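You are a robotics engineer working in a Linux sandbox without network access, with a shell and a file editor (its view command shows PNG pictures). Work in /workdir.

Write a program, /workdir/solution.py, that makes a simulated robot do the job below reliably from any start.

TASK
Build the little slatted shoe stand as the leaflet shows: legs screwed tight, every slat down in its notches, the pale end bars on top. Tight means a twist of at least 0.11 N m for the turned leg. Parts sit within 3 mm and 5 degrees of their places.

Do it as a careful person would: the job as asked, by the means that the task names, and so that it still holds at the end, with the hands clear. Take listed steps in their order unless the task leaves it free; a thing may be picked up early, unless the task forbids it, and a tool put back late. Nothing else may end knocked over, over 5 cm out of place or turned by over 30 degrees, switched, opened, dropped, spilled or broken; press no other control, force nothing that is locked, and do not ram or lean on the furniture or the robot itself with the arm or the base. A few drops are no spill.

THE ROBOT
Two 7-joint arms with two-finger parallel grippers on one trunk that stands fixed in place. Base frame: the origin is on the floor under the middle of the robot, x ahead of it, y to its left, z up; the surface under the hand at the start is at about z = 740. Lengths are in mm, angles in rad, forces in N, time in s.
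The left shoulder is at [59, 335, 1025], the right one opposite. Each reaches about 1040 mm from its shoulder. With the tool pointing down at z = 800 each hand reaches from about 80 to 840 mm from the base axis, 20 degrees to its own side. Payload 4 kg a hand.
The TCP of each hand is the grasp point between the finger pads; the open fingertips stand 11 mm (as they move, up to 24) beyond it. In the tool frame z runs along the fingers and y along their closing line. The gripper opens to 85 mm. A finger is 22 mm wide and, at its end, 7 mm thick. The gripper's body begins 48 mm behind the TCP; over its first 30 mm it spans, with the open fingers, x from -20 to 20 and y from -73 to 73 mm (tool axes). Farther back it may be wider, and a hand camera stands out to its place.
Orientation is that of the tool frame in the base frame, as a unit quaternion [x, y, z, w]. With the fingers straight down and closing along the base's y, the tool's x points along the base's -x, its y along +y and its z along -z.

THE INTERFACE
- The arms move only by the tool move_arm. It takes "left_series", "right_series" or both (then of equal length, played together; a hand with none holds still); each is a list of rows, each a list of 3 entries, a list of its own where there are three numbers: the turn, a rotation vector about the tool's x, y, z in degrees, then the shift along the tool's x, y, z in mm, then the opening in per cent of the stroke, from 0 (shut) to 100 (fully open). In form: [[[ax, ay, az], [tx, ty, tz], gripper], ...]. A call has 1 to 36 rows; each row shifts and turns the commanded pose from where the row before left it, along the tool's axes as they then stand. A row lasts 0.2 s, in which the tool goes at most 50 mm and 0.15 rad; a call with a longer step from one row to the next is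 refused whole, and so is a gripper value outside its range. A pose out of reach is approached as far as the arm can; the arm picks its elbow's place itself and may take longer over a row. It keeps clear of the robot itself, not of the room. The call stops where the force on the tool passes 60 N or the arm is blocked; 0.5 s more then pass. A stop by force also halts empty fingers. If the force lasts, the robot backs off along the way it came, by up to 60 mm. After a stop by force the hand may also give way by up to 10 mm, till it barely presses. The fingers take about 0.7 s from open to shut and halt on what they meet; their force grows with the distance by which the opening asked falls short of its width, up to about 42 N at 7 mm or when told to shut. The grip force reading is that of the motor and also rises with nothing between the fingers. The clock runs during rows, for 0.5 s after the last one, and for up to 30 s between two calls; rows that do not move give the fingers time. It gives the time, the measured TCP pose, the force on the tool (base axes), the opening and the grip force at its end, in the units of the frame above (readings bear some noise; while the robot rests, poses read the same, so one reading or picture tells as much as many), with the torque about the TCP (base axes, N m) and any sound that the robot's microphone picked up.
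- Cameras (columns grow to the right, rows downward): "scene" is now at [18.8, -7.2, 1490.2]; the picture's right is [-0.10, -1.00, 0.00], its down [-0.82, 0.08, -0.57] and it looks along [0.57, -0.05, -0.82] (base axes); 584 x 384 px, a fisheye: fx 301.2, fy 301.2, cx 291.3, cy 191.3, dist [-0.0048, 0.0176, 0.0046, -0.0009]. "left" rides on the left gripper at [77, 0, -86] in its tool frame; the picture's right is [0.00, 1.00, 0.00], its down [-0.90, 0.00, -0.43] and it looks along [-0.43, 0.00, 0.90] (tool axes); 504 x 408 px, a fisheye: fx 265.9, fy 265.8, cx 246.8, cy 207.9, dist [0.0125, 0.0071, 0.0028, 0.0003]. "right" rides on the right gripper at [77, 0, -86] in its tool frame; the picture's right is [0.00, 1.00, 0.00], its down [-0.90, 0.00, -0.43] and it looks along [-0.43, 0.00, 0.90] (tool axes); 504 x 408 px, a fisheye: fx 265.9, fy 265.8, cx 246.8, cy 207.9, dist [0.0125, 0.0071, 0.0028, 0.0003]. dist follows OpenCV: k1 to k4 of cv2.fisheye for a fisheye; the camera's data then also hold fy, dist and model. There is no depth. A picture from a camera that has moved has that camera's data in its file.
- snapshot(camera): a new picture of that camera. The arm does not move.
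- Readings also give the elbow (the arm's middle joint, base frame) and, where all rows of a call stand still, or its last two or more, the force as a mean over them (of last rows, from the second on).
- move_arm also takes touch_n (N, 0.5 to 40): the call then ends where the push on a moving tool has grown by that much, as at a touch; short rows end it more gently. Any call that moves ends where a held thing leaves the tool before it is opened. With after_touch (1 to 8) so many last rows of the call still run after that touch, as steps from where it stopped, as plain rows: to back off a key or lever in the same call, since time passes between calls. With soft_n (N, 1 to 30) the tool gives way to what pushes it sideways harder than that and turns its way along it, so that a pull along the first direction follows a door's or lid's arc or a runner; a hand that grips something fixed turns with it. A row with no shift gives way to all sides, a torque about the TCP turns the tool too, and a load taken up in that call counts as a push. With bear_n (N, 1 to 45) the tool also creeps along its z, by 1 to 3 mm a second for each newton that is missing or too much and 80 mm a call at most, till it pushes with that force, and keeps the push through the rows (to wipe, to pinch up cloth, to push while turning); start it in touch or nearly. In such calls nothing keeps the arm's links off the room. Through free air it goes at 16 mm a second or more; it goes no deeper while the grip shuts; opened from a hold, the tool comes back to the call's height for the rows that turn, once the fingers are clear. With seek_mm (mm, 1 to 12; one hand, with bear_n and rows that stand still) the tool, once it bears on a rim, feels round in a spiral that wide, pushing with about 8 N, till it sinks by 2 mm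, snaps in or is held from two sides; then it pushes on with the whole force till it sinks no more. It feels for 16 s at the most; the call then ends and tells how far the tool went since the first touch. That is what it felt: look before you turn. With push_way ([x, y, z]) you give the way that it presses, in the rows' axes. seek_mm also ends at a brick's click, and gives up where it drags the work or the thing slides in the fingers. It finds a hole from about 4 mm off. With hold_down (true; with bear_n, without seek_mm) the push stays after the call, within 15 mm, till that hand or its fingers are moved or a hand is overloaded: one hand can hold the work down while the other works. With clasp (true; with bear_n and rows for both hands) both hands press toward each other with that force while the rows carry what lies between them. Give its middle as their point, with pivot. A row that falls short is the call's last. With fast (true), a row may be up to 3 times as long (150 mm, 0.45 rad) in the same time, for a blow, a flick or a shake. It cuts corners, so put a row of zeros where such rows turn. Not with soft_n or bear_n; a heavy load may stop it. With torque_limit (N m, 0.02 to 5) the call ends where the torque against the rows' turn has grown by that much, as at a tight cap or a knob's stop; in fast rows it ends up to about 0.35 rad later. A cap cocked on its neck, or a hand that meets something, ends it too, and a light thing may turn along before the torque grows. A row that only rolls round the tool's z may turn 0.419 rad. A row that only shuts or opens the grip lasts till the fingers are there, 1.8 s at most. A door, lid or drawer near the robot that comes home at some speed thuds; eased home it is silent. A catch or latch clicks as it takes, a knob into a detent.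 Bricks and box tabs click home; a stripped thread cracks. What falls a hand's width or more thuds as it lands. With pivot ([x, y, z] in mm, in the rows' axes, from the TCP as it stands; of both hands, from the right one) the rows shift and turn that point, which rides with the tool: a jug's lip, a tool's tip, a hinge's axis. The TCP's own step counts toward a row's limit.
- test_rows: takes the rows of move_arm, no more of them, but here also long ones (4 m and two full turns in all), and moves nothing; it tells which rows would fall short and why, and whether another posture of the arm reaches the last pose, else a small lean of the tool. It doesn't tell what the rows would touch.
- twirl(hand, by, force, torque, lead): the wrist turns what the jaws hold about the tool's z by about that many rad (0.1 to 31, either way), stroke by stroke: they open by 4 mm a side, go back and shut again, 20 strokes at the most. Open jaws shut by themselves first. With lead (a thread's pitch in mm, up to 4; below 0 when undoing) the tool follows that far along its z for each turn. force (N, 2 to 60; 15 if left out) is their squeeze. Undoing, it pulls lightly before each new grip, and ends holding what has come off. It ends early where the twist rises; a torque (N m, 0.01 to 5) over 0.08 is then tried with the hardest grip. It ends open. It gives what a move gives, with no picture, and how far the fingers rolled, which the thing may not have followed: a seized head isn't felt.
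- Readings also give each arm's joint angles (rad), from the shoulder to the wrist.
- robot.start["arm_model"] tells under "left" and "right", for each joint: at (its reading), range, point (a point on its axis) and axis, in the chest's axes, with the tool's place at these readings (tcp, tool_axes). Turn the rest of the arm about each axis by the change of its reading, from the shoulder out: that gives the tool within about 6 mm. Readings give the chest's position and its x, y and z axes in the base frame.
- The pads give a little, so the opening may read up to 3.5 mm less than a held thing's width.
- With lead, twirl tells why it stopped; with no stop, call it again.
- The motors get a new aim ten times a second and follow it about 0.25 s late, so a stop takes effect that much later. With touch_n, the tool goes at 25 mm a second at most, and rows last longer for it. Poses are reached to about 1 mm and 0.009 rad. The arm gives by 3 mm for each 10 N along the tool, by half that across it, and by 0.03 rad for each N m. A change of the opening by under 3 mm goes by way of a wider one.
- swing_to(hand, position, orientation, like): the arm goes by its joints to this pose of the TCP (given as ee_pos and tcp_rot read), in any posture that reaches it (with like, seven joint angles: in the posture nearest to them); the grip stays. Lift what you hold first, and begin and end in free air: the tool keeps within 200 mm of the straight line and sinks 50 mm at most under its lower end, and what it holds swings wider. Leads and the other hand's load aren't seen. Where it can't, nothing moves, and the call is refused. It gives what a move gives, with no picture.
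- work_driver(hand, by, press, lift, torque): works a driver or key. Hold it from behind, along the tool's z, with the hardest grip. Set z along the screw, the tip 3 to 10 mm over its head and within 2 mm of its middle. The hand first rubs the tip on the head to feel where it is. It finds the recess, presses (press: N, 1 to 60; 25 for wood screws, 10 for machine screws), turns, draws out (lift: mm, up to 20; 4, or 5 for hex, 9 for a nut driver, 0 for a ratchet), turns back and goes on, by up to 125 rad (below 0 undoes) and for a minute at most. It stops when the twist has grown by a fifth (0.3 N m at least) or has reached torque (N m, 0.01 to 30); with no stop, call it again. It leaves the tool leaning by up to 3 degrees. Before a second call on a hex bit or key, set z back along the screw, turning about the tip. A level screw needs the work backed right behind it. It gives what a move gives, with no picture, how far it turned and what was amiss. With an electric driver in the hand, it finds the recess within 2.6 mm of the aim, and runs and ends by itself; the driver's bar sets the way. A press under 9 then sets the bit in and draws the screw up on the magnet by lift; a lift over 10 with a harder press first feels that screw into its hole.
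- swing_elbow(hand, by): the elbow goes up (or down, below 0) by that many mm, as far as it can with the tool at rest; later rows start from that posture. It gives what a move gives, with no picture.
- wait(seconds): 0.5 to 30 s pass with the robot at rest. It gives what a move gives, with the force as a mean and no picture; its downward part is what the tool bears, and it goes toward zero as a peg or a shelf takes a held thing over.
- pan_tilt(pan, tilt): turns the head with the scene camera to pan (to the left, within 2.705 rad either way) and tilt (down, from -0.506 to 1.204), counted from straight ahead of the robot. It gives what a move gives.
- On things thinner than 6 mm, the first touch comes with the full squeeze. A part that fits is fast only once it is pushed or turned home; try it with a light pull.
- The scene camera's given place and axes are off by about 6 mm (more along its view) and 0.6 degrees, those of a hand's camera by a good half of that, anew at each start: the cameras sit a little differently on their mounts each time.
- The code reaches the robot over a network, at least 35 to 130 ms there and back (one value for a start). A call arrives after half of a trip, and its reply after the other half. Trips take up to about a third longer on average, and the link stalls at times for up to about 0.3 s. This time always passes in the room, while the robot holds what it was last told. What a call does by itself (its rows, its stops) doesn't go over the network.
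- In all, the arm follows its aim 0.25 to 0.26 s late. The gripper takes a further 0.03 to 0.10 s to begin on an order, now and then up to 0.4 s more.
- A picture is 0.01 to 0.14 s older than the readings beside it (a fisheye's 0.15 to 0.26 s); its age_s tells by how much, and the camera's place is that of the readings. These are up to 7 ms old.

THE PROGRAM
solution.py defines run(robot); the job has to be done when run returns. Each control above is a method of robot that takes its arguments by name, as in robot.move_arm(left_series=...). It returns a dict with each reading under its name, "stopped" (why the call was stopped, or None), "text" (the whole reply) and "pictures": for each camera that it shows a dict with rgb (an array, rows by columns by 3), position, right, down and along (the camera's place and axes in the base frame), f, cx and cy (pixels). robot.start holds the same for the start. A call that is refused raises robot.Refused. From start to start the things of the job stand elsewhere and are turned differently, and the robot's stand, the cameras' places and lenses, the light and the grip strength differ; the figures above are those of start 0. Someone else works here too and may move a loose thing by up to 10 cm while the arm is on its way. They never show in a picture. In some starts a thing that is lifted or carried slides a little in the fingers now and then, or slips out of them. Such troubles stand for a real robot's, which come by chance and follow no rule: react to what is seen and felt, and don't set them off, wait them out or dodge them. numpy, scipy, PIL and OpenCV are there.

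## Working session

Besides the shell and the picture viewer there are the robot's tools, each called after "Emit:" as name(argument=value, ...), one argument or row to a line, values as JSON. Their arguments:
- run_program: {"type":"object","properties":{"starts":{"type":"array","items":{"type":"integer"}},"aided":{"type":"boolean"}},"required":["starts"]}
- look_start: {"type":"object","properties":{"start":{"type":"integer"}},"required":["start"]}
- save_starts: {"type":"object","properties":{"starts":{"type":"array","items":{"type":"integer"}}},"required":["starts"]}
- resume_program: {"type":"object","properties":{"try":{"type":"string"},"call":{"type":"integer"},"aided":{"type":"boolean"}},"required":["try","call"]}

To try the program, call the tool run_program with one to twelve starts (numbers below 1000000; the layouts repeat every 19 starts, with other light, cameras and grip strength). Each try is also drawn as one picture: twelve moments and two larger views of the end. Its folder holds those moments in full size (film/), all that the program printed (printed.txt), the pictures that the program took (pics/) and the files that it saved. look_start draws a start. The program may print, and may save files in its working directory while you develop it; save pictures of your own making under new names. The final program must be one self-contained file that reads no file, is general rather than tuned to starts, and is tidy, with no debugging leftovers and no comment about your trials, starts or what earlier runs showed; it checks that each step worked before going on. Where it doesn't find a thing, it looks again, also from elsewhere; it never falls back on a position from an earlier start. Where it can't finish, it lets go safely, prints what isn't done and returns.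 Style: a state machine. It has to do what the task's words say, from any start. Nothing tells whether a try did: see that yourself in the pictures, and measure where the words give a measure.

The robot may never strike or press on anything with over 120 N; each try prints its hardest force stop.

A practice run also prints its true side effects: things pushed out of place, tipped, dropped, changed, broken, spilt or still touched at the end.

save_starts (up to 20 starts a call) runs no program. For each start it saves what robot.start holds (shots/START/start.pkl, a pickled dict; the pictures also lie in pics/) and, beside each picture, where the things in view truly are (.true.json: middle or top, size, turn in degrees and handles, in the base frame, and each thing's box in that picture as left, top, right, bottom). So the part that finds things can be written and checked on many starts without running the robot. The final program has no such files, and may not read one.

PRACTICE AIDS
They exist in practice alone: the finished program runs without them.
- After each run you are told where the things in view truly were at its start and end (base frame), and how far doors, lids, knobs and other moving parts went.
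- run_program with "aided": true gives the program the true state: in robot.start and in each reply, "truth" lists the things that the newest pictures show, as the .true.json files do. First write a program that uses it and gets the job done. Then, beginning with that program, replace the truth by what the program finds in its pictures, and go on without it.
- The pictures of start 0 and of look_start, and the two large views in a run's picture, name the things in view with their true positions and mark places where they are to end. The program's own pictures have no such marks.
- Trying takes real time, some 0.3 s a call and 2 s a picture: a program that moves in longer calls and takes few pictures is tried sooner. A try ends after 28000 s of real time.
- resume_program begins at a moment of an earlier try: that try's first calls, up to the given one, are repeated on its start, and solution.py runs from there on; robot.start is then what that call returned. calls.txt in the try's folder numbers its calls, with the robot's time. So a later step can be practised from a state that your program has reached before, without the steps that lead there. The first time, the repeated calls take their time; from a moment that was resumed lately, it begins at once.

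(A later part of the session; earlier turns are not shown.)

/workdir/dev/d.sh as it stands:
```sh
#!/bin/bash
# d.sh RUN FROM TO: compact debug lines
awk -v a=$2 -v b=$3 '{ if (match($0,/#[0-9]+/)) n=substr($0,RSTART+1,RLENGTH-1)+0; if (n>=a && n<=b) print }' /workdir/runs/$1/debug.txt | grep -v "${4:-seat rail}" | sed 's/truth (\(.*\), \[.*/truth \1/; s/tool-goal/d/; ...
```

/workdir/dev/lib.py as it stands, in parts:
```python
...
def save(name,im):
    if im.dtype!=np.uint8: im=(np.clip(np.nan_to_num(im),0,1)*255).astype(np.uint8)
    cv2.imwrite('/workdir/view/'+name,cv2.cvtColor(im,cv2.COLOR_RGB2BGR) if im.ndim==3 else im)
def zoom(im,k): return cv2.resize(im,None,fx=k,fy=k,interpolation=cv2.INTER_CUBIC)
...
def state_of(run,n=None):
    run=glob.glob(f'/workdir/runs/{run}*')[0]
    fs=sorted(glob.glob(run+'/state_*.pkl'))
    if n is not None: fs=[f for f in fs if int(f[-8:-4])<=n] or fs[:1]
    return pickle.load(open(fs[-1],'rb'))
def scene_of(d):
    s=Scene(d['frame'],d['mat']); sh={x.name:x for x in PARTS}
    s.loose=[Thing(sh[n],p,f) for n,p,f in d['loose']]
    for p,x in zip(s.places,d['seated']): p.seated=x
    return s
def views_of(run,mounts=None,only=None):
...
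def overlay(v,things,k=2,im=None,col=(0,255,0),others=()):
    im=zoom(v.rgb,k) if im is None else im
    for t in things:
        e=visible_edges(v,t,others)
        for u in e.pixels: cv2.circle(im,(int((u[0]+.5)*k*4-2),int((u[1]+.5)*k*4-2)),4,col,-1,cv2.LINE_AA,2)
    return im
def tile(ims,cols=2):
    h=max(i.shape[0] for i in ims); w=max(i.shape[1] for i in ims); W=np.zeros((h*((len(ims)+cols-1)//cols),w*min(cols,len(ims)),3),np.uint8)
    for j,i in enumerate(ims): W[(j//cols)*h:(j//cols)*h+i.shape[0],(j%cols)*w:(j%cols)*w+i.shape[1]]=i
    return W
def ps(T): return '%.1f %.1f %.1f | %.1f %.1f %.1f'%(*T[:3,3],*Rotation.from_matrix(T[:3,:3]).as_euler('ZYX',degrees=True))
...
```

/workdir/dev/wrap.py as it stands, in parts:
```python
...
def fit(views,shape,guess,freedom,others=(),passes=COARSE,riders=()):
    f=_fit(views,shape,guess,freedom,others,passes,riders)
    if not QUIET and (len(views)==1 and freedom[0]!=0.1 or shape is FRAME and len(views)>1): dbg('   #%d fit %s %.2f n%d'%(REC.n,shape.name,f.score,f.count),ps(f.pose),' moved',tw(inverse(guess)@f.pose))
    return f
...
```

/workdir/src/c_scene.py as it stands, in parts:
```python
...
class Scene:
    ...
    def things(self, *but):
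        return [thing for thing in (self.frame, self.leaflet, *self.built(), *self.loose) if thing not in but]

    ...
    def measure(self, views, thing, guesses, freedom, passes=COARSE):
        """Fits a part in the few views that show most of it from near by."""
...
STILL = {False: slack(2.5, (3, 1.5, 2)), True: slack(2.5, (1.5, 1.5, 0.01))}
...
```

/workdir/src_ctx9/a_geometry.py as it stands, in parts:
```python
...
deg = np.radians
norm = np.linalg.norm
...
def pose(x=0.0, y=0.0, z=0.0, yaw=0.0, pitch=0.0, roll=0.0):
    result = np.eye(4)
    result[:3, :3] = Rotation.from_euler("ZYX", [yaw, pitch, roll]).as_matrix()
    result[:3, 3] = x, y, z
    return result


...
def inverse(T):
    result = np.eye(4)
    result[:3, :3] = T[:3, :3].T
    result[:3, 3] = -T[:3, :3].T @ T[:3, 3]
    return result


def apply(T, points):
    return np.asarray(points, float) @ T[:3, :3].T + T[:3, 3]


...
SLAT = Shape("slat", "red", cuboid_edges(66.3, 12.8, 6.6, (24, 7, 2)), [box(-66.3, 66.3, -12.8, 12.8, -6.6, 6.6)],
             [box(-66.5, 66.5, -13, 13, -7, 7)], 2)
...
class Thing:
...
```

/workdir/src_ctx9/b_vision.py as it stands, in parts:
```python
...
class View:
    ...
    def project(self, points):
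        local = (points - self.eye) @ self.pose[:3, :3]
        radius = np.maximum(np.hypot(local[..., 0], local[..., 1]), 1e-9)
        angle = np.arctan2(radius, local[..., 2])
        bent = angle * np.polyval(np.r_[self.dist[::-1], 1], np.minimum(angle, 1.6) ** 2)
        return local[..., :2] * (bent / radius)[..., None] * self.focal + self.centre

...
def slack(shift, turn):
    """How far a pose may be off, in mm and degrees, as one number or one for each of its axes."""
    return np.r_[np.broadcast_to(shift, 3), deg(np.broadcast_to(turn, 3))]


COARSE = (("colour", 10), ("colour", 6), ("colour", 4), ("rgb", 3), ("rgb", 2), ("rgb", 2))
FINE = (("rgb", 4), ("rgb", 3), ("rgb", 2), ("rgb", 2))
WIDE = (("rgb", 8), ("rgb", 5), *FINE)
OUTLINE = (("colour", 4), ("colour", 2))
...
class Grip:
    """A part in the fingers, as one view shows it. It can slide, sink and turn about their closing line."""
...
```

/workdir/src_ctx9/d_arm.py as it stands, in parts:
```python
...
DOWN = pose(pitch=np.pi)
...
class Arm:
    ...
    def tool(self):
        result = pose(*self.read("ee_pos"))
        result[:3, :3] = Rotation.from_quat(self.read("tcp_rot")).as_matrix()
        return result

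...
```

```bash
cd /workdir; sed -n 1,270p src/f_builder.py
```

```text
# ---------------------------------------------------------------------------------- state machine

class State(Enum):
    CALIBRATE = auto()      # find the frame, calibrate the hand cameras on it and find the parts
    CHOOSE = auto()         # pick the next part, its place, the hand and the grasp
    MAKE_ROOM = auto()      # draw the frame nearer if a stud is out of reach
    DRAG = auto()           # draw a part that is hemmed in into the open
    LOOK = auto()           # measure the part once more from just above it
    GRASP = auto()
    MEASURE = auto()        # find how the part lies in the fingers
    INSERT = auto()         # carry the part to its place and lower it until it is in
    SCREW = auto()
    VERIFY = auto()         # let go and see that the part sits
    SET_DOWN = auto()       # put the part on a free spot, to take it anew
    RECOVER = auto()        # after a mishap: empty the hand
    SURVEY = auto()         # look over the whole table again
    INSPECT = auto()        # look over the stand from several sides, after each step of the leaflet
    FINISH = auto()


# Viewpoints of the left hand, mirrored for the right one: x and y from the frame's middle, z, yaw, lean, roll.
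TABLE_VIEWS = [(-170, 400, 1000, 200), (10, 480, 1000, 180), (-130, 330, 1000, 90), (60, 300, 1000, 90),
               (15, 170, 1000, 0), (-150, 170, 1000, 0)]
FURTHER_VIEWS = [(-200, 150, 1000, 180), (-60, 520, 1000, 250), (100, 380, 1000, 135), (-200, 450, 1000, 60),
                 (60, 400, 1000, 30), (-250, 60, 1000, 20), (-130, 80, 1060, 0), (-20, 40, 1060, 90),
                 (30, 70, 1040, 180), (0, 230, 1060, 260)]
FRAME_VIEWS = [(-70, 60, 945, 0, -30), (-20, 110, 965, 0, 0, 30), (0, 20, 860, 0), (-20, 40, 945, 90),
               (-40, 40, 945, 180)]
STAND_VIEWS = [(-10, 90, 1000, 0), (-140, 90, 975, 0, -30)]

TRAVEL_HEIGHT = 965.0       # of the tool, over standing legs
SWING_HEIGHT = 1100.0       # of the tool, for a change of posture
TIGHTENING_TORQUE = 0.2     # N m
THREAD_PITCH = 1.25
FRAME_LEEWAY = 41.0         # how far the frame may be drawn from where it stood
DRAG_LAG = 2.5              # by which a part stays behind the fingertips that draw it
MOST_MISHAPS = 16
MOST_CALIBRATIONS = 3
MOST_PULLS = 4              # at the frame
MOST_DRAGS = 8
MOST_TRIES = 4              # to get a part into its place, before it is measured again
MOST_MEASUREMENTS = 4       # of a part in the fingers, before it is taken anew


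class Builder:
    def __init__(self, robot):
        self.link = Link(robot)
        self.arms = [Arm(self.link, "right"), Arm(self.link, "left")]
        self.scene = self.planner = self.plan = self.active = None
        self.first_frame = self.lifted = self.aim = None
        self.mishaps = self.idle_surveys = self.pulls = self.drags = self.measurements = 0
        self.in_doubt = False       # whether things may have moved since the last survey
        self.low_end = 1

    def run(self):
        handlers = {State.CALIBRATE: self.calibrate, State.CHOOSE: self.choose, State.MAKE_ROOM: self.make_room,
                    State.DRAG: self.drag, State.LOOK: self.look, State.GRASP: self.grasp, State.MEASURE: self.measure, State.INSERT: self.insert,
                    State.SCREW: self.screw, State.VERIFY: self.verify, State.SET_DOWN: self.set_down,
                    State.RECOVER: self.recover, State.SURVEY: self.survey, State.INSPECT: self.inspect}
        state = State.CALIBRATE
        while state is not State.FINISH:
            try:
                state = handlers[state]()
            except Mishap as mishap:
                self.say(f"{state.name.lower()}: {mishap}")
                self.mishaps += 1
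                state = State.RECOVER if self.mishaps <= MOST_MISHAPS else State.FINISH
        self.finish()

    def say(self, text):
        print(f"[{self.link.readings['time']:6.0f} s] {text}")

    # Moving and looking

    def go(self, arm, goal, floor=0.0):
        if self.active not in (None, arm):
            self.park(self.active)
        self.active = arm
        if arm.overturned():
            arm.move(shifted(arm.aim, z=max(SWING_HEIGHT - arm.aim[2, 3], 0)))
            arm.swing(parking_pose(arm))
        arm.move(*self.planner.route(arm, goal, floor), wary=not floor and not self.scene.all_found(arm.held))

    def park(self, arm):
        arm.opening = STROKE
        arm.move(*self.planner.route(arm, parking_pose(arm), self.scene.ceiling()))
        self.active = None

    def tour(self, arm, stops):
        x, y = self.scene.frame.middle[:2]
        views, arm.opening = [], STROKE
        for dx, dy, z, yaw, lean, roll in ((*stop, 0, 0)[:6] for stop in stops):
            above = pointing(x + dx, y + arm.side * dy, max(z, TRAVEL_HEIGHT), arm.side * yaw, lean, -arm.side * roll)
            self.go(arm, shifted(arm.within_reach(above), z=z - above[2, 3]), self.scene.ceiling())
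            views.append(arm.view())
        return views

    def look_over(self, T):
        """Views of a place from near by and from several sides."""
        arm = min(self.arms, key=lambda each: norm(each.shoulder - T[:3, 3]))
        x, y = (T[:3, 3] - self.scene.frame.middle)[:2] * (1, arm.side)
        z = max(T[2, 3] + LOOK_HEIGHT, TRAVEL_HEIGHT)
        return self.tour(arm, [(x, y, z, 0), (x, y + 20, z, 90), (x - 40, y, z, 170)])

    def arms_in_turn(self):
        return sorted(self.arms, key=lambda arm: arm is not self.active)

    def let_go(self, arm):
        """Opens a little, draws the fingers off the part and rises to where the camera sees it."""
        arm.held = None
        arm.grip(arm.width + RELEASE)
        sideways = arm.aim[:3, 1]
        clear = shifted(arm.aim, *(24 * unit(np.array([0, 0, 1.0]) - sideways[2] * sideways)))
        arm.creep(clear, 8.0)
        arm.opening = STROKE
        arm.move(arm.within_reach(shifted(clear, z=LOOK_HEIGHT - 24)))

    # States

    def calibrate(self):
        for arm in self.arms:
            arm.opening = STROKE
            high = shifted(arm.aim, z=max(1050 - arm.aim[2, 3], 0))
            arm.move(high, *arm.between(high, parking_pose(arm), 40.0, 0.135))
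        frame = self.spot_frame()
        self.scene = Scene(frame, shifted(frame, 10, 0, MAT_Z - frame[2, 3]))
        self.planner = Planner(self.scene, self.arms)
        views = [view for arm in self.arms for view in self.tour(arm, TABLE_VIEWS + FRAME_VIEWS)]
        near = [view for view in views if norm(view.eye[:2] - frame[:2, 3]) < 330]
        frame, mounts = calibrate(near, frame, ())
        for view in views:
            view.set_mount(mounts[view.camera])
        for arm in self.arms:
            fits = [fit([view], FRAME, frame, slack(0.1, 0.01), passes=FINE[-1:]) for view in near if view.camera == arm.name]
            if np.mean([each.good(0.55) for each in fits]) < 0.7:
                raise Mishap(f"the {arm.name} camera doesn't show the frame clearly")
        self.link.mounts, self.first_frame = mounts, frame
        self.scene = Scene(frame, find_mat(views, frame[:3, 3]).pose)
        self.planner = Planner(self.scene, self.arms)
        self.find_parts(views)
        return State.CHOOSE

    def spot_frame(self):
        chart = Chart((250, -500), (950, 500), 3.0)
        for pan, tilt in ((0, 0.95), (0, 0.75), (0.4, 0.95), (-0.4, 0.95)):
            self.link.call("pan_tilt", pan=pan, tilt=tilt)
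            view = self.link.view("scene")
            image = chart.hull([view], [view.clear], "red", MAT_Z + FRAME_HEIGHT)
            for x, y, yaw in chart.matches(image, FRAME_TEMPLATE, 0.5, 3):
                guess = pose(x, y, MAT_Z + FRAME_HEIGHT, yaw)
                found = fit([view], FRAME, guess, slack((20, 20, 0.01), (0.01, 0.01, 5)), passes=COARSE[1:4])
                if found.good(0.35):
                    return found.pose
        raise Mishap("the frame isn't seen")

    def find_parts(self, views):
        scene = self.scene
        scene.find_parts(views)
        if not scene.all_found():
            views = views + [view for arm in self.arms_in_turn() for view in self.tour(arm, FURTHER_VIEWS)]
            scene.find_parts(views)
            scene.find_strays(views)
        self.say("loose: " + ", ".join(f"{sum(each.shape is shape for each in scene.loose)} x {shape.name}" for shape in PARTS))

    def choose(self):
        scene, planner = self.scene, self.planner
        places, planner.known = scene.open_places(), {}
        if not places:
            return State.INSPECT
        shape = places[0].shape
        strays = list(filter(scene.astray, scene.loose))
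        self.plan = planner.plan_tidying(strays, self.active) or self.plan_drag(strays)
        if not self.plan and shape in (LEG, RAIL):
            self.plan = planner.plan_clearing(shape, self.frame_shift(()), self.active)
            if not self.plan and self.frame_shift(scene.loose).any() and planner.frame_grasp():
                return State.MAKE_ROOM
        self.plan = self.plan or self.plan_step(shape, places)
        if self.plan:
            return State.DRAG if isinstance(self.plan, Drag) else State.LOOK
        self.say(f"no {shape.name} can be brought to its place")
        self.idle_surveys += 1
        return State.SURVEY if self.idle_surveys <= 2 else State.FINISH

    def plan_step(self, shape, places):
        """The next move toward filling one of these places."""
        scene, planner = self.scene, self.planner
        parts = [thing for thing in scene.loose if thing.shape is shape]
        if shape is LEG:
            places = [place for place in places if place.pose[1, 3] < 0] or places      # the far studs come first
        for part in filter(scene.on_stud, parts):
            parts, places = [part], [scene.on_stud(part)]
        goals = [(scene.target(place), place) for place in places]
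        return (planner.plan_building(parts, goals, self.active)
                or self.plan_drag([part for part in parts if not planner.can_take(part, 14)]))

    def plan_drag(self, parts):
        return self.planner.plan_drag(parts) if self.drags < MOST_DRAGS else None

    def frame_shift(self, obstacles):
        """By how much the frame is to be drawn nearer; that is done before the first leg goes on."""
        if self.pulls >= MOST_PULLS or self.scene.built(LEG):
            return np.zeros(2)
        return self.planner.frame_shift(FRAME_LEEWAY - norm((self.scene.frame.pose - self.first_frame)[:2, 3]), obstacles)

    def make_room(self):
        scene, shift, (arm, grasp) = self.scene, self.frame_shift(self.scene.loose), self.planner.frame_grasp()
        self.pulls += 1
        self.say(f"drawing the frame by {shift} mm")
        self.go(arm, shifted(scene.frame.pose @ grasp, z=LOOK_HEIGHT))
        if not scene.locate_stand([arm.view()]):
            raise Mishap("the frame isn't where it was")
        self.close_on(arm, scene.frame.pose @ grasp, 38, 24)
        before = arm.tool
        blocked = arm.feel(shifted(arm.aim, *shift), 20)
        scene.frame.pose = shifted(scene.frame.pose, *(arm.tool - before)[:2, 3])
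        arm.grip(34)
        arm.move(shifted(arm.aim, z=30), step=10.0)
        arm.opening = STROKE
        arm.move(shifted(arm.aim, z=LOOK_HEIGHT - 30))
        if blocked or not scene.locate_stand([arm.view()]):
            raise Mishap("the frame did not follow")
        return State.CHOOSE

    def drag(self):
        arm, tool = self.plan.arm, self.plan.tool
        self.drags += 1
        self.say(f"drawing one {self.plan.part.shape.name} into the open")
        arm.opening = 0.0
        self.go(arm, shifted(tool, z=30))
        if arm.feel(shifted(tool, z=-8), 2.0, 1.5):
            shift = self.plan.shift + DRAG_LAG * unit(self.plan.shift)
            arm.play(arm.between(arm.aim, shifted(arm.aim, *shift), 4.0, 0.1), bear_n=5.0,
                     push_way=(-tool[2, :3]).tolist())
            arm.take_bearings()
        arm.move(shifted(arm.aim, z=45), step=10.0)
        self.scene.loose.remove(self.plan.part)
        return State.SURVEY

    def look(self):
        scene, arm, part = self.scene, self.plan.arm, self.plan.part
        arm.opening = STROKE
        self.go(arm, shifted(part.pose @ self.plan.grasp, z=LOOK_HEIGHT))
        view, before = arm.view(), part.pose
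        if not scene.refresh(view, part):
            raise Mishap(f"the {part.shape.name} isn't where it was")
        change = to_twist(inverse(before) @ part.pose)
        return State.GRASP if norm(change[:3]) < 4 and norm(change[3:]) < deg(6) else State.CHOOSE

    def close_on(self, arm, tool, opening, width):
        """Lowers the open fingers round a thing and shuts them on it."""
        sideways = tool[:3, 1]
        up = unit(np.array([0, 0, 1.0]) - sideways[2] * sideways)
        arm.opening = opening
        arm.move(shifted(tool, *(45 * up)), step=10.0)
        arm.creep(shifted(tool, *(26 * up)), 4.0)
        touched = arm.feel(tool, 6.0, 3.0)
        if touched and (arm.tool - tool)[:3, 3] @ up > 2.5:
            arm.move(shifted(tool, z=LOOK_HEIGHT))
            raise Mishap("the fingers met something on the way down")
        arm.grip(0)
        if not width - 4 < arm.width < width + 3:
            found = arm.width
            arm.grip(opening)
            arm.move(shifted(tool, z=LOOK_HEIGHT))
            raise Mishap(f"the fingers shut at {found:.0f} mm, not at {width:.0f} mm")

    def grasp(self):
        plan, arm, part = self.plan, self.plan.arm, self.plan.part
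        self.close_on(arm, part.pose @ plan.grasp, plan.opening, part.grip_width)
        arm.held = Thing(part.shape, clamped(part.shape, inverse(arm.tool) @ part.pose))
```

```bash
cd /workdir; sed -n 270,520p src/f_builder.py
```

```text
        arm.held = Thing(part.shape, clamped(part.shape, inverse(arm.tool) @ part.pose))
        astray, way_out = self.scene.astray(part), self.planner.way_out(part)
        self.scene.loose.remove(part)
        if self.scene.on_stud(part):
            plan.place = self.scene.on_stud(part)
            return State.SCREW
        if way_out.any():
            arm.move(shifted(arm.aim, *way_out), step=4.0)
        arm.move(shifted(arm.aim, z=4), shifted(arm.aim, z=30), step=12.0)
        self.lifted, self.measurements, self.aim = arm.aim, 0, Aim()
        return State.SET_DOWN if astray and not plan.place else State.MEASURE

    def measure(self):
        arm = self.plan.arm
        if self.measurements:
            arm.rise(30)
            self.go(arm, self.lifted)
        self.measurements += 1
        view = arm.view()
        found = Grip(view, arm.held).measure()
        if not found.good(0.5):
            raise Mishap(f"the {arm.held.shape.name} isn't seen in the {arm.name} hand")
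        arm.held.pose = clamped(arm.held.shape, inverse(view.tool) @ found.pose)
        turn = notch_turn([view], found.pose) if arm.held.shape is RAIL else None
        if turn is not None:
            arm.held.pose = arm.held.pose @ turn
            raise Mishap("the rail lies the other way round")
        return State.INSERT if self.plan.place else State.SET_DOWN

    def tool_at(self, target):
        """The tool's pose that brings the held part to this pose, turned as planned."""
        plan, held = self.plan, self.plan.arm.held
        if held.shape is LEG:
            tool = turned(target, plan.turn) @ plan.grasp
            if plan.place:      # the tool stays upright, to turn about the stud, and at the height of its grasp
                return shifted(tool, *(target - tool @ held.pose)[:2, 3])
            upright = target @ inverse(held.pose)
            return turned_about(upright, target, yaw_of(tool @ inverse(upright)))
        return turned(target, plan.turn) @ inverse(held.pose)

    def insert(self):
        scene, arm, place = self.scene, self.plan.arm, self.plan.place
        hover = shifted(self.seat_for_insertion(), z=place.depth + HOVER)
        self.go(arm, hover)
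        for attempt in range(MOST_TRIES):
            view = arm.view()
            if self.measurements < MOST_MEASUREMENTS and not Grip(view, arm.held).as_before():
                return State.MEASURE
            part = Thing(place.shape, view.tool @ arm.held.pose)
            found = scene.locate_stand([view], [part])
            if not found and (attempt > 0 or found is not None):
                raise Mishap("the stand isn't where it was")
            scene.locate_rails([view], [part])
            seat = self.seat_for_insertion()
            if self.tilt_in(arm, place, seat) if place.shape is SLAT else self.lower(arm, place, seat):
                return State.SCREW if place.shape is LEG else State.VERIFY
            arm.move(shifted(arm.aim, z=hover[2, 3] - arm.aim[2, 3]), step=5.0)
        if self.measurements < MOST_MEASUREMENTS:
            return State.MEASURE
        raise Mishap(f"{place.name} doesn't go in")

    def tilt_in(self, arm, place, seat):
        """Sets a slat in corner first, lets the notches guide it, and tells whether it is down."""
        target = self.scene.target(place)
        grasp = inverse(target) @ seat
        side = self.planner.entry_side(arm, target, grasp)
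        if side is None:
            raise Mishap("the slat has slid too far in the fingers")
        self.low_end = -self.low_end        # in turn, so that the pushes don't add up to move the stand
        stages = [entering(target, stage, self.low_end, side) @ grasp for stage in ENTRY]
        arm.move(shifted(stages[0], z=place.depth + HOVER), step=5.0)
        if not arm.feel(shifted(stages[0], z=-6), 5.0, 1.5):
            return False
        early = (arm.tool - stages[0])[2, 3]        # the slat may hang lower in the fingers than it looks
        if early > 11:
            return False
        arm.glide(*(shifted(stage, z=early + 1.8) for stage in stages))
        touched = arm.feel(shifted(stages[-1], z=early - 5), 6.0, 1.5)
        return touched and (arm.tool - seat)[2, 3] < max(early, 0) + 1.5

    def lower(self, arm, place, seat):
        """Lowers a part gently onto its stud or dowels, presses it home, and tells whether it is down."""
        def height():
            return (arm.tool - seat)[2, 3]

        goal = shifted(seat, *self.aim.best())
        arm.move(shifted(goal, z=place.depth + HOVER), step=5.0)
        arm.creep(shifted(goal, z=place.depth + 5), 1.0)
        arm.feel_down(shifted(goal, z=-5), 5.0)
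        for force in () if place.shape is LEG else (10.0, 15.0):
            if 1.3 < height() < place.depth - 1.6:
                arm.feel(shifted(goal, z=-6), force, 1.5)
        self.aim.tried_at((arm.tool - seat)[:2, 3])
        return -3.5 < height() < (9.5 if place.shape is LEG else 8)

    def seat_for_insertion(self):
        """The tool's pose with the held part in its place, unless the part has slid too far for that."""
        arm, place = self.plan.arm, self.plan.place
        seat = self.tool_at(self.scene.target(place))
        slid = (arm.held.pose - inverse(self.plan.grasp))[:3, 3]
        askew = place.shape is LEG and (tilt_of(seat @ arm.held.pose) > deg(2) or max(norm(slid[:2]), slid[2]) > 4.5)
        if askew or arm.stretch(shifted(seat, z=place.depth + HOVER)) > FULL_REACH or self.planner.gap(seat, arm.width) < 0:
            raise Mishap(f"the {place.shape.name} has slid too far in the fingers")
        return seat

    def screw(self):
        arm, rolled = self.plan.arm, 0.0
        arm.held = None
        while rolled < 45:
            reply = self.link.call("twirl", hand=arm.name, by=25, force=20, torque=TIGHTENING_TORQUE, lead=THREAD_PITCH)
            arm.take_bearings()
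            arm.opening = arm.width
            rolled += max(abs(reply["fingers rolled"]), 5.0)
            if "torque asked for" in (reply["stopped"] or ""):
                return State.VERIFY
            if arm.width < 5:
                break
        self.let_go(arm)
        raise Mishap(f"{self.plan.place.name} doesn't come tight")

    def verify(self):
        scene, arm, place = self.scene, self.plan.arm, self.plan.place
        self.let_go(arm)
        views = [arm.view()]
        scene.locate_stand(views, [Thing(place.shape, scene.target(place))])
        found, ends_step = scene.locate_built(views, place), scene.open_places() == [place]
        if found.good(0.55) and scene.seat(place, found.pose):
            self.say(f"{place.name} is in")
            self.idle_surveys = 0
            return State.INSPECT if ends_step else State.CHOOSE
        if found.good(0.55):
            scene.loose.append(Thing(place.shape, tidied(place.shape, found.pose)))
        raise Mishap(f"{place.name} doesn't sit in its place")

    def set_down(self):
        scene, plan, arm = self.scene, self.plan, self.plan.arm
        tool = self.tool_at(plan.target)
        scene.blocked.append(plan.target[:3, 3])        # until it has proved free
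        self.go(arm, shifted(tool, z=HOVER))
        arm.feel(shifted(tool, z=-6), 3.0, 1.5)
        if (arm.tool - tool)[2, 3] > 5 and not scene.all_found(arm.held) and len(scene.blocked) < 3:
            arm.move(shifted(tool, z=30))
            raise Mishap("the spot isn't free")
        scene.blocked.pop()
        part = Thing(arm.held.shape, tool @ arm.held.pose, plan.part.failures)
        self.let_go(arm)
        self.say(f"the {part.shape.name} is set down to be taken anew")
        if not scene.settle(arm.view(), part):
            raise Mishap(f"the {part.shape.name} did not stay where it was put")
        return State.SURVEY if self.in_doubt else State.CHOOSE

    def recover(self):
        if not self.link.mounts:
            return State.CALIBRATE if self.mishaps < MOST_CALIBRATIONS else State.FINISH
        self.in_doubt = True
        if self.plan:
            self.plan.part.failures += 1
        for arm in self.arms:
            if arm.held:
                arm.rise(20)
                self.plan = self.planner.plan_put_away(arm, self.plan.part.failures)
                if self.plan is None:
                    return State.FINISH
                return State.SET_DOWN
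        return State.SURVEY

    def survey(self):
        views = [view for arm in self.arms_in_turn() for view in self.tour(arm, TABLE_VIEWS)]
        self.check_stand(views)
        self.find_parts(views)
        self.in_doubt = False
        return State.CHOOSE

    def check_stand(self, views):
        """Measures the stand, and gives the places whose parts are no longer in them; these count as open."""
        scene, faults = self.scene, []
        views = sorted(views, key=lambda view: norm(view.eye - scene.frame.middle))[:4]
        if not (scene.locate_stand(views) or scene.search_stand(views)):
            raise Mishap("the stand isn't found")
        for place in scene.exposed_places():
            if not (scene.still_seated(views, place) or scene.still_seated(self.look_over(scene.target(place)), place)):
                self.say(f"{place.name} is not in its place")
                place.seated = None
                faults.append(place)
        scene.claim_places(views)
        return faults

    def inspect(self):
        if self.check_stand([view for arm in self.arms_in_turn() for view in self.tour(arm, STAND_VIEWS)]):
            raise Mishap("the stand has to be put right")
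        return State.CHOOSE if self.scene.open_places() else State.FINISH

    def finish(self):
        for arm in self.arms_in_turn() if self.scene else ():
            try:
                if arm.held:
                    arm.feel(shifted(arm.aim, z=MAT_Z - arm.aim[2, 3]), 6.0, 4.0)
                    self.let_go(arm)
                self.park(arm)
            except Mishap as mishap:
                self.say(f"finish: {mishap}")
        undone = [place.name for place in self.scene.places if place.seated is None] if self.scene else ["everything"]
        self.say("not done: " + ", ".join(undone) if undone else "the shoe stand is built")


def clamped(shape, T):
    """A part's pose in the tool frame once the fingers have squared and centred it."""
    if shape is LEG:
        return T @ pose(yaw=np.arctan2(-T[1, 0] * np.copysign(1, T[1, 1]), abs(T[1, 1])))
    nearest = np.abs(T[1, :3]).argmax()
    axis = T[:3, nearest] * np.sign(T[1, nearest])
    T = from_twist(np.r_[0, 0, 0, np.cross(axis, (0, 1, 0))]) @ T
    return shifted(T, y=-T[1, 3])


class Aim:
    """Where a place may truly be, counted from where it is seen; each miss rules out a patch."""

    STEP = 0.2
    PLAY = 1.1      # how far a part may be off and still go in

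    def __init__(self):
        self.grid = np.stack(np.meshgrid(*2 * [np.arange(-20, 21) * self.STEP]), -1)
        distance = norm(self.grid, axis=-1)
        self.belief = np.exp(-0.5 * (distance / 0.5) ** 2) + 0.03 * np.exp(-0.5 * (distance / 1.5) ** 2)

    def best(self):
        chance = cv2.GaussianBlur(self.belief, (0, 0), 0.7 * self.PLAY / self.STEP, borderType=cv2.BORDER_CONSTANT)
        return self.grid[np.unravel_index(chance.argmax(), chance.shape)]

    def tried_at(self, offset):
        self.belief *= 0.05 + ramp(np.abs(self.grid - offset).max(-1), self.PLAY - 0.4, self.PLAY + 0.3)


def parking_pose(arm):
    return pointing(450, arm.side * 600, 1070, arm.side * 150)


def turned_about(T, centre, yaw):
    return turned(centre, yaw) @ inverse(centre) @ T


PARTS = (SLAT, LEG, RAIL, BAR)


def run(robot):
    Builder(robot).run()
```

```bash
cd /workdir; cat dev/lib.py; cat dev/t51.py; dev/d.sh 028_start185 60 100
```

```text
import sys,glob,pickle,json,time
sys.path.insert(0,'/workdir/dev')
for f in sorted(glob.glob('/workdir/src/*.py')): exec(compile(open(f).read(),f,'exec'))
np.set_printoptions(precision=2,suppress=True,linewidth=200)
def save(name,im):
    if im.dtype!=np.uint8: im=(np.clip(np.nan_to_num(im),0,1)*255).astype(np.uint8)
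    cv2.imwrite('/workdir/view/'+name,cv2.cvtColor(im,cv2.COLOR_RGB2BGR) if im.ndim==3 else im)
def zoom(im,k): return cv2.resize(im,None,fx=k,fy=k,interpolation=cv2.INTER_CUBIC)
MP=np.stack(np.meshgrid(np.arange(300,750,12.),np.arange(-450,450,12.),[749.]),-1).reshape(-1,3)
def log_of(run):
    run=glob.glob(f'/workdir/runs/{run}*')[0]
    f=open(run+'/log.pkl','rb'); log=[]
    while True:
        try: x=pickle.load(f)
        except EOFError: break
        if isinstance(x,list): return x
        log.append(x)
    return log
def state_of(run,n=None):
    run=glob.glob(f'/workdir/runs/{run}*')[0]
    fs=sorted(glob.glob(run+'/state_*.pkl'))
    if n is not None: fs=[f for f in fs if int(f[-8:-4])<=n] or fs[:1]
    return pickle.load(open(fs[-1],'rb'))
def scene_of(d):
    s=Scene(d['frame'],d['mat']); sh={x.name:x for x in PARTS}
    s.loose=[Thing(sh[n],p,f) for n,p,f in d['loose']]
    for p,x in zip(s.places,d['seated']): p.seated=x
    return s
def views_of(run,mounts=None,only=None):
    log=log_of(run); last={}; out={}
    for k,(n,kw,r) in enumerate(log):
        last.update(r)
        if n=='snapshot' and (only is None or k in only):
            c=kw['camera']; T=w=None
            if c!='scene':
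                T=np.eye(4); T[:3,:3]=Rotation.from_quat(last[c+'_tcp_rot']).as_matrix(); T[:3,3]=last[c+'_ee_pos']; w=last[c+'_width']
            out[k]=View(r['pictures'][c],c,(mounts or {}).get(c,np.eye(4)),MP,T,w); out[k].truth=r.get('truth')
    return out,log
def truth(i):
    seen={}
    for c in ['scene','left','right']:
        for t in json.load(open(f'/workdir/shots/{i%19}/pics/000_{c}.true.json'))['things']: seen[tuple(t['centre'])]=t
    return list(seen.values())
def overlay(v,things,k=2,im=None,col=(0,255,0),others=()):
    im=zoom(v.rgb,k) if im is None else im
    for t in things:
        e=visible_edges(v,t,others)
        for u in e.pixels: cv2.circle(im,(int((u[0]+.5)*k*4-2),int((u[1]+.5)*k*4-2)),4,col,-1,cv2.LINE_AA,2)
    return im
def tile(ims,cols=2):
    h=max(i.shape[0] for i in ims); w=max(i.shape[1] for i in ims); W=np.zeros((h*((len(ims)+cols-1)//cols),w*min(cols,len(ims)),3),np.uint8)
    for j,i in enumerate(ims): W[(j//cols)*h:(j//cols)*h+i.shape[0],(j%cols)*w:(j%cols)*w+i.shape[1]]=i
    return W
def ps(T): return '%.1f %.1f %.1f | %.1f %.1f %.1f'%(*T[:3,3],*Rotation.from_matrix(T[:3,:3]).as_euler('ZYX',degrees=True))
def tw(T): t=to_twist(T); return '%.2f %.2f %.2f | %.2f %.2f %.2f'%(*t[:3],*np.degrees(t[3:]))
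from t29 import *
run='027_start185'
d=state_of(run,546); s=scene_of(d); ims=[]
vs=views_of(run,d['mounts'],{556,596})[0]
for p in s.places:
    if p.seated is not None: print(p.name,tw(inverse(p.pose)@p.seated))
for k,held,box_ in ((556,pose(-.3,0,-22.7,np.pi,deg(.4)),(90,160,110,220)),(596,pose(-.2,0,-22.3,0,deg(-.8)),(90,160,280,390))):
    v=vs[k]; part=Thing(BAR,v.tool@DOWN@held); K=7; im=zoom(np.clip(v.rgb*1.4,0,255).astype(np.uint8),K)
    mem=[s.frame,*s.built(LEG,RAIL)]
    for m in mem: overlay(v,[m],K,im,(0,255,0),[part,*s.built(SLAT,BAR),*[x for x in mem if x is not m]])
    for m in s.built(SLAT)[5:]: overlay(v,[m],K,im,(0,200,255),[part,*mem])
    ims.append(im[box_[0]*K:box_[1]*K,box_[2]*K:box_[3]*K])
save('m.png',tile(ims,2))
 #61 feel True d [ 0.69 -0.69 5.57] rot [-0.07 0.1 0.2 ] F [-0.4 -0.1 0.7] T [0.02 0.05 0. ] z 813.9 stretch 639 q7 -43/-47
 #63 feel True d [ 0.88 -0.34 5.53] rot [ 0.02 -0.01 -0.05] F [-1.1 1.2 0.4] T [ 0. -0.03 0.06] z 809.2 stretch 679 q7 -49/-52
== #63 t=149 real=252 verify 
 #67 fit frame 0.90 n465 567.5 -65.5 787 | 89.9 -0 0 moved 1.45 -1.85 0.00 | 0.00 -0.00 -0.02
 #67 fit slat 0.94 n64 567.3 -115.7 789.2 | 179.9 -1.7 -0.1 moved 0.13 0.16 0.26 | -0.03 -1.70 -0.07
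 seat lower slat 2 True 0.13 0.16 0.26 | -0.03 -1.70 -0.07
>> #67 lower slat 2 is in
== #67 t=153 real=255 choose 
== #67 t=153 real=256 look left slat -> lower slat 4 part 346.3 -18.3 756 | 170.8 -0 -0 grasp -12 -0 20 | 180 -0 0 open 48
 #69 fit slat 0.75 n73 343.7 -18.1 759 | 170.7 0.1 0.4 moved 2.61 0.17 3.02 | 0.43 0.06 -0.05
 #69 fit slat 0.66 n73 343.6 -17.6 756 | 171.1 -0 0 moved 0.18 -0.51 -0.00 | 0.00 -0.00 0.36
 #69 fit slat 0.51 n73 343.1 -18 756 | 170.8 -0 0 moved 0.37 0.49 0.00 | -0.00 0.00 -0.30
== #69 t=161 real=260 grasp 
 #72 feel False d [ 0.11 -0.49 0. ] rot [ 0.22 -0.13 0.28] F [0.6 0.2 0. ] T [-0.02 0.01 -0.02] z 776 stretch 466 q7 92/130
== #74 t=170 real=264 measure 
 #75 measure 0.77 -12.6 1.3 -19.1 | 179.9 1.8 -0 change 0.38 -1.27 1.29 | -0.00 1.96 -0.09 mid [343.78 -16.66 786.89] truth [348, -19, 786], -99
== #75 t=170 real=266 insert 
 #77 as_before 0.71 -12.6 0 -19.1 | 180 1.8 -0 change 0.17 -0.47 -0.02 | -0.00 0.09 -0.30 mid [566.93 -15.08 802.76] truth [571, -15, 802], -90
 #77 fit frame 0.92 n255 567.2 -64.4 787 | 89.9 -0 0 moved 1.15 0.27 -0.00 | -0.00 0.00 -0.00
 #79 feel True d [ 0.25 -0.3 6.75] rot [ 0. -0.46 -0.13] F [ 0.1 -0.8 -0.4] T [-0.01 -0.01 0.01] z 813.7 stretch 597 q7 121/143
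 #81 feel True d [ 0.32 -0.5 8.31] rot [-0.09 0.01 -0.19] F [ 0.1 -0.6 2.1] T [-0.04 -0.08 0.03] z 811.7 stretch 644 q7 121/137
 #83 as_before 0.54 -12.6 0 -19.1 | 180 1.8 -0 change -0.12 -0.46 0.06 | -0.00 0.25 0.15 mid [566.73 -13.76 802.56] truth [571, -14, 801], -90
 #83 fit frame 0.90 n247 567.2 -63.1 787 | 89.7 -0 0 moved 1.28 -0.03 -0.00 | -0.00 0.00 -0.19
 #85 feel True d [-0.6 -0.45 6.86] rot [-0.1 -0.13 0.02] F [-0.3 0.6 0.5] T [ 0.01 0.03 -0.01] z 812.8 stretch 615 q7 125/143
 #87 feel True d [-0.28 0.27 7.79] rot [0.26 0.12 0.09] F [-0.5 -1.4 1.3] T [0. 0.06 0.07] z 811.3 stretch 644 q7 122/138
 #89 as_before 0.49 -12.6 0 -19.1 | 180 1.8 -0 change 1.22 -0.30 -0.17 | 0.00 -0.56 0.27 mid [568.06 -11.2 802.44] truth [572, -11, 801], -90
== #89 t=204 real=300 measure 
 #92 measure 0.77 -13 1.4 -18.8 | 179.8 6.4 -0 change 0.39 -1.45 0.27 | -0.00 4.59 -0.17 mid [343.26 -16.47 786.69] truth [348, -19, 786], -99
== #92 t=209 real=304 insert 
 #94 as_before 0.80 -13 0 -18.8 | 180 6.4 -0 change -0.17 -0.85 -0.41 | -0.00 0.99 -0.07 mid [568.1 -12.78 803.08] truth [573, -13, 802], -90
 #94 fit frame 0.88 n236 566.7 -61.1 787 | 89.6 -0 0 moved 1.99 0.51 -0.00 | 0.00 -0.00 -0.17
 #96 feel True d [ 0.01 -1.14 7.05] rot [-0.07 -0.33 0.13] F [-0.4 -0.3 0.3] T [ 0. -0.02 0.01] z 812.7 stretch 621 q7 128/145
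 #98 feel True d [-0.15 -0.58 8.51] rot [ 0.17 0.01 -0.07] F [-0.1 0.2 0.5] T [-0.02 -0.03 0. ] z 810.8 stretch 663 q7 127/139
 #100 as_before 0.35 -13 0 -18.8 | 180 6.4 -0 change -0.36 -0.08 -0.12 | 0.00 -0.48 0.21 mid [566.24 -9.45 802.55] truth [571, -10, 801], -90
== #100 t=228 real=322 measure 
```

```bash
cd /workdir; cat > dev/t55.py <<'E'
from lib import *
run='028_start185'
d=state_of(run,70); s=scene_of(d)
vs=views_of(run,d['mounts'],{69,75})[0]
ims=[]
for k,T in ((69,pose(343.1,-18,756,deg(170.8))),(75,None)):
    v=vs[k]
    if T is None: T=v.tool@DOWN@pose(-12.6,1.3,-19.1,deg(179.9),deg(1.8))
    print(k,ps(T),v.eye, apply(inverse(T),v.eye))
    t=[x for x in v.truth if 'slat' in x['name'] and norm(np.array(x['centre'])-T[:3,3])<20]; print(t)
    K=3
    im=zoom(v.rgb,K); im2=overlay(v,[Thing(SLAT,T)],K)
    px=v.project(Thing(SLAT,T).skin); x0,y0=np.maximum(px.min(0)-25,0).astype(int); x1,y1=(px.max(0)+25).astype(int)
    ims+=[im[y0*K:y1*K,x0*K:x1*K],im2[y0*K:y1*K,x0*K:x1*K]]
save('m.png',tile(ims,4))
E
cd dev; OMP_NUM_THREADS=1 python t55.py
```

```text
69 343.1 -18.0 756.0 | 170.8 0.0 0.0 [279.22  -6.75 932.1 ] [ 64.86  -0.9  176.1 ]
[{'name': 'slat', 'centre': [347.0, -20.0, 756.0], 'size': [26.0, 133.0, 14.0], 'yaw': -99.0, 'tilt': 0, 'foot_top_z': [749.0, 763.0]}]
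75 343.8 -16.6 786.9 | 170.5 1.9 0.2 [276.52  -5.45 891.2 ] [ 64.66   0.47 106.57]
[{'name': 'slat', 'centre': [348.0, -19.0, 786.0], 'size': [26.0, 133.0, 14.0], 'yaw': -99.0, 'tilt': 0, 'foot_top_z': [779.0, 793.0]}]
```

View /workdir/view/m.png

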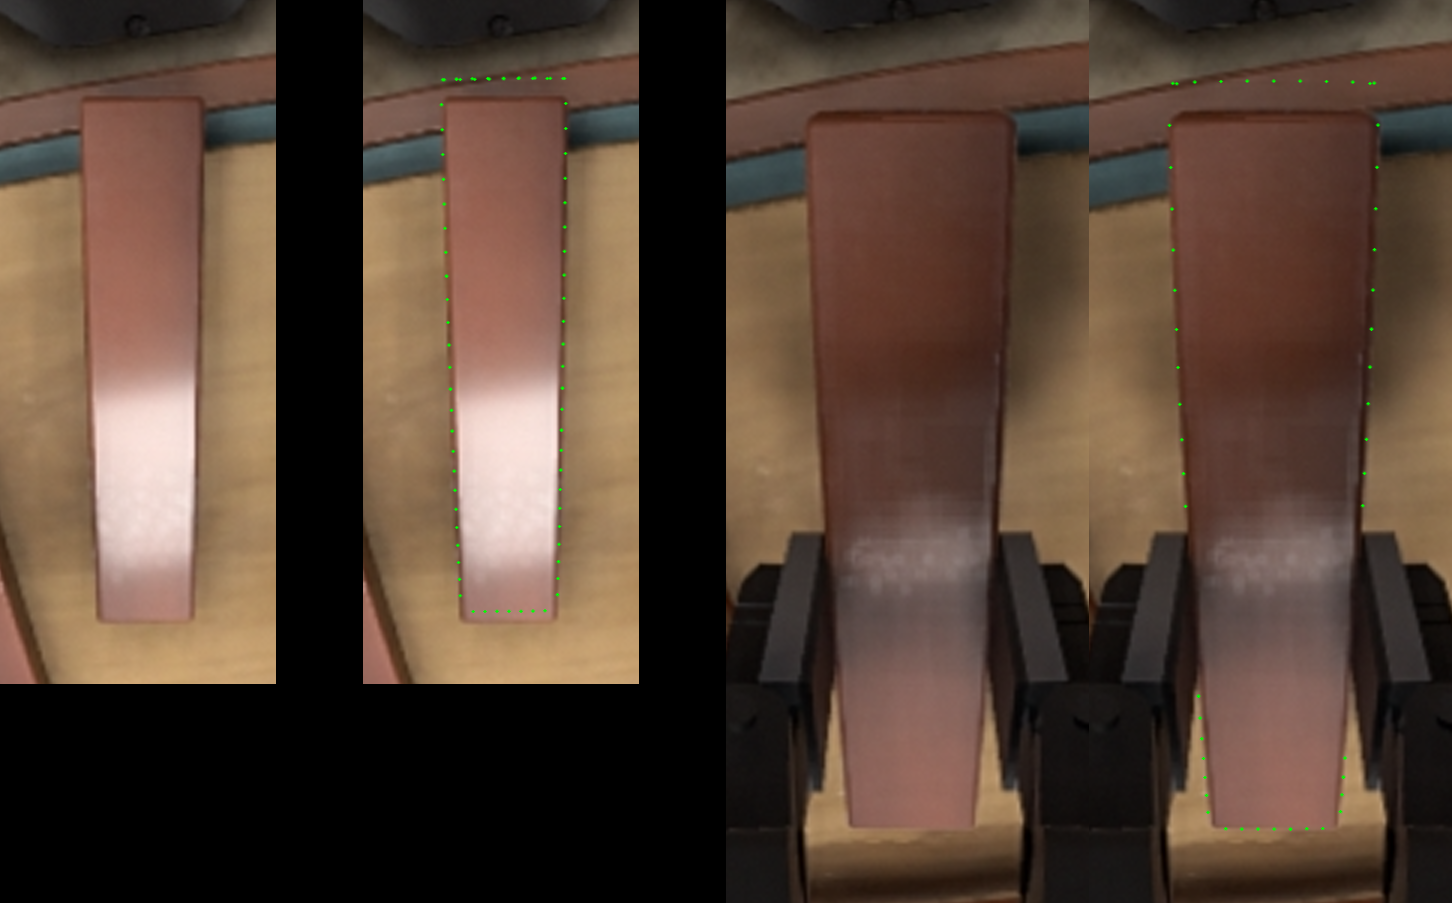

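```bash
cd /workdir; cat > dev/t56.py <<'E'
from lib import *
run='028_start185'
d=state_of(run,68); s=scene_of(d)
vs=views_of(run,d['mounts'],{69,75,92})[0]
part=min(s.loose,key=lambda t:norm(t.middle-(346,-18,756)))
print(ps(part.pose))
for passes in (COARSE[1:],FINE,WIDE):
    f=s.measure([vs[69]],part,[part.pose],STILL[False],passes); print(f.score,ps(f.pose))
    print('  ',ps(fit([vs[69]], SLAT, f.pose, slack((1, 1, 0.01), (0.01, 0.01, 1)), s.things(part), OUTLINE).pose))
for x in (-12.2,-16,-17):
  held=Thing(SLAT,DOWN@pose(x,0,-20,np.pi))
  g=Grip(vs[75],held)
  for passes in (COARSE[1:],FINE,WIDE):
    f=g.fit(g.guess,3,.3,.3,passes); print(x,'%.2f'%f.score,ps(f.pose),'  outline',ps(g.fit(f.pose,1,0,0,OUTLINE).pose))
E
cd dev; OMP_NUM_THREADS=1 python t56.py; cat wrap.py | head -150
```

```text
346.3 -18.3 756.0 | 170.8 -0.0 -0.0
0.6572096378081957 343.6 -17.6 756.0 | 171.1 -0.0 0.0
   343.1 -18.0 756.0 | 170.8 -0.0 0.0
0.9466644265849731 347.0 -18.0 756.0 | 170.9 0.0 0.0
   346.5 -18.5 756.0 | 170.8 0.0 0.0
0.9459925759813559 347.0 -18.0 756.0 | 170.9 0.0 0.0
   346.5 -18.5 756.0 | 170.8 0.0 0.0
-12.2 0.62 343.5 -16.7 786.0 | 170.5 0.1 0.2   outline 343.6 -16.6 786.0 | 170.6 0.1 0.2
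-12.2 0.38 343.2 -17.4 785.9 | 170.6 0.1 0.2   outline 343.6 -16.7 785.9 | 170.5 0.1 0.2
-12.2 0.38 343.2 -17.4 785.9 | 170.6 0.1 0.2   outline 343.6 -16.7 785.9 | 170.5 0.1 0.2
-16 0.65 340.7 -16.2 786.0 | 170.6 0.1 0.2   outline 340.5 -16.1 786.0 | 170.6 0.1 0.2
-16 0.36 340.0 -17.0 785.9 | 170.5 0.2 0.2   outline 340.3 -16.1 785.9 | 170.5 0.2 0.2
-16 0.43 341.9 -17.1 785.8 | 170.7 0.1 0.2   outline 342.3 -16.4 785.8 | 170.6 0.1 0.2
-17 0.57 338.2 -15.8 786.0 | 170.6 0.1 0.2   outline 338.4 -15.7 786.0 | 170.6 0.1 0.2
-17 0.31 339.5 -16.8 785.9 | 170.5 0.1 0.2   outline 340.1 -16.1 785.9 | 170.6 0.1 0.2
-17 0.40 340.5 -17.0 785.9 | 170.6 0.1 0.2   outline 340.4 -16.2 785.9 | 170.6 0.1 0.2


# ===== development wrapper (not part of the final program) =====
import pickle, time, traceback
np.set_printoptions(precision=2,suppress=True,linewidth=200)
import warnings; warnings.filterwarnings("ignore",message="Gimbal")
DBG=open('debug.txt','w')
def dbg(*a): print(*a,file=DBG,flush=True)
def ps(T): return '%.1f %.1f %.1f | %.1f %.1f %.1f'%(*T[:3,3],*Rotation.from_matrix(T[:3,:3]).as_euler('ZYX',degrees=True))
def tw(T): t=to_twist(T); return '%.2f %.2f %.2f | %.2f %.2f %.2f'%(*t[:3],*np.degrees(t[3:]))
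class Rec:
    def __init__(s,robot):
        s.robot=robot; s.start=robot.start; s.Refused=robot.Refused; s.f=open('log.pkl','wb'); s.n=0; s.truth=None
        pickle.dump(('start',{},robot.start),s.f)
    def __getattr__(s,name):
        def f(**kw):
            r=getattr(s.robot,name)(**kw); s.n+=1; s.truth=r.get('truth',s.truth); pickle.dump((name,kw,r),s.f); s.f.flush()
            t=' / '.join(l for l in r['text'].split('\n') if not l.startswith(('left_','right_','chest','head','time')) and 'joints allow' not in l)
            if name!='snapshot' and t.strip() and 'as much as was asked' not in t: dbg('   #%d'%s.n,name,t[:400])
            return r
        return f
def _state(name):
    f=getattr(Builder,name)
    def g(self):
        p=self.plan
        try: pickle.dump(dump(self),open('state_%04d.pkl'%REC.n,'wb')) if name=='choose' else None
        except Exception as e: dbg('dump failed',e)
        dbg('== #%d t=%.0f real=%.0f %s'%(REC.n,self.link.readings['time'],time.time()-T0,name), ('%s %s -> %s part %s grasp %s open %.0f'%(p.arm.name,p.part.shape.name,p.place.name if p.place else ps(p.target),ps(p.part.pose),ps(p.grasp@DOWN),p.opening)) if name=='look' else '')
        return f(self)
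    setattr(Builder,name,g)
def dump(b):
    s=b.scene
    return dict(frame=s.frame.pose,mat=s.mat.pose,loose=[(t.shape.name,t.pose,t.failures) for t in s.loose],seated=[p.seated for p in s.places],mounts=b.link.mounts,first=b.first_frame,active=b.active and b.active.name,aims=[(a.aim,a.opening) for a in b.arms],pulls=b.pulls)
def load(b,d):
    b.scene=s=Scene(d['frame'],d['mat']); b.planner=Planner(s,b.arms); sh={x.name:x for x in PARTS}
    s.loose=[Thing(sh[n],p,f) for n,p,f in d['loose']]
    for p,x in zip(s.places,d['seated']): p.seated=x
    b.link.mounts=d['mounts']; b.first_frame=d['first']; b.pulls=d['pulls']
    for a,(aim,o) in zip(b.arms,d['aims']):
        a.aim,a.opening=aim,o
        if a.name==d['active']: b.active=a
for _n in 'calibrate choose make_room drag look grasp measure insert screw verify set_down recover survey inspect'.split(): _state(_n)
_fit=fit
def fit(views,shape,guess,freedom,others=(),passes=COARSE,riders=()):
    f=_fit(views,shape,guess,freedom,others,passes,riders)
    if not QUIET and (len(views)==1 and freedom[0]!=0.1 or shape is FRAME and len(views)>1): dbg('   #%d fit %s %.2f n%d'%(REC.n,shape.name,f.score,f.count),ps(f.pose),' moved',tw(inverse(guess)@f.pose))
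    return f
_feel=Arm.feel
def feel(self,goal,force,step=2.0):
    r=_feel(self,goal,force,step)
    dbg('   #%d feel'%REC.n,r,'tool-goal',(self.tool-goal)[:3,3],'rot',np.degrees(to_twist(inverse(goal)@self.tool)[3:]),'F',self.read('ft_force'),'T',self.read('torque'),'z %.1f'%self.tool[2,3],'stretch %.0f'%self.stretch(self.tool),'q7 %.0f/%.0f'%(np.degrees(self.read('joint angles')[6]),np.degrees(self.roll_joint(self.tool))))
    return r
Arm.feel=feel
_seat=Scene.seat
def seat(self,place,T,rise=np.inf):
    r=_seat(self,place,T,rise); (QUIET and r) or dbg('   seat',place.name,r,tw(inverse(self.frame.pose@place.pose)@T)); return r
Scene.seat=seat
def near_truth(p):
    t=min(REC.truth or [],key=lambda t:norm(np.array(t['centre'])-p),default=None)
    return t and (t['centre'],t['yaw'],t['foot_top_z'])
def _g(name):
    f=getattr(Grip,name)
    def g(self):
        global QUIET
        QUIET=True; r=f(self); T=r.pose if name=='measure' else self.guess; m=apply(T,self.shape.centre)
        f_=r if name=='measure' else self.fit(self.guess,2,.5,1.2,FINE); sc=f_.score; QUIET=False
        dbg('   #%d'%REC.n,name,'%.2f'%sc,ps(DOWN@inverse(self.view.tool)@T),'change',tw(inverse(self.guess)@f_.pose),'mid',m,'truth',near_truth(m))
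        return r
    setattr(Grip,name,g)
_g('measure'); _g('as_before'); QUIET=False
_say=Builder.say
def say(self,text): (' is in' in text or 'loose' in text or 'anew' in text) or _say(self,text[:70]); dbg('>> #%d'%REC.n,text)
Builder.say=say
def run(robot):
    global REC,T0
    REC=Rec(robot); T0=time.time()
    if RESUME:
        st=dict(RESUME_START); st.update(robot.start); REC.start=st
    b=Builder(REC)
    if RESUME:
        load(b,RESUME); b.calibrate=lambda: State.CHOOSE
    try: b.run()
    except Exception: dbg(traceback.format_exc()); raise
    finally: dbg('end real=%.0f cpu=%.0f'%(time.time()-T0,time.process_time()))
RESUME=None

_ss=Scene.still_seated
def still_seated(self,views,place):
    global QUIET
    QUIET=True; f=self.locate_built(views, place); r=_ss(self,views,place); QUIET=False
    if f.score<0.68 and f.count>=120 or not r: dbg('   still',place.name,r,'%.2f n%d'%(f.score,f.count))
    return r
Scene.still_seated=still_seated
```

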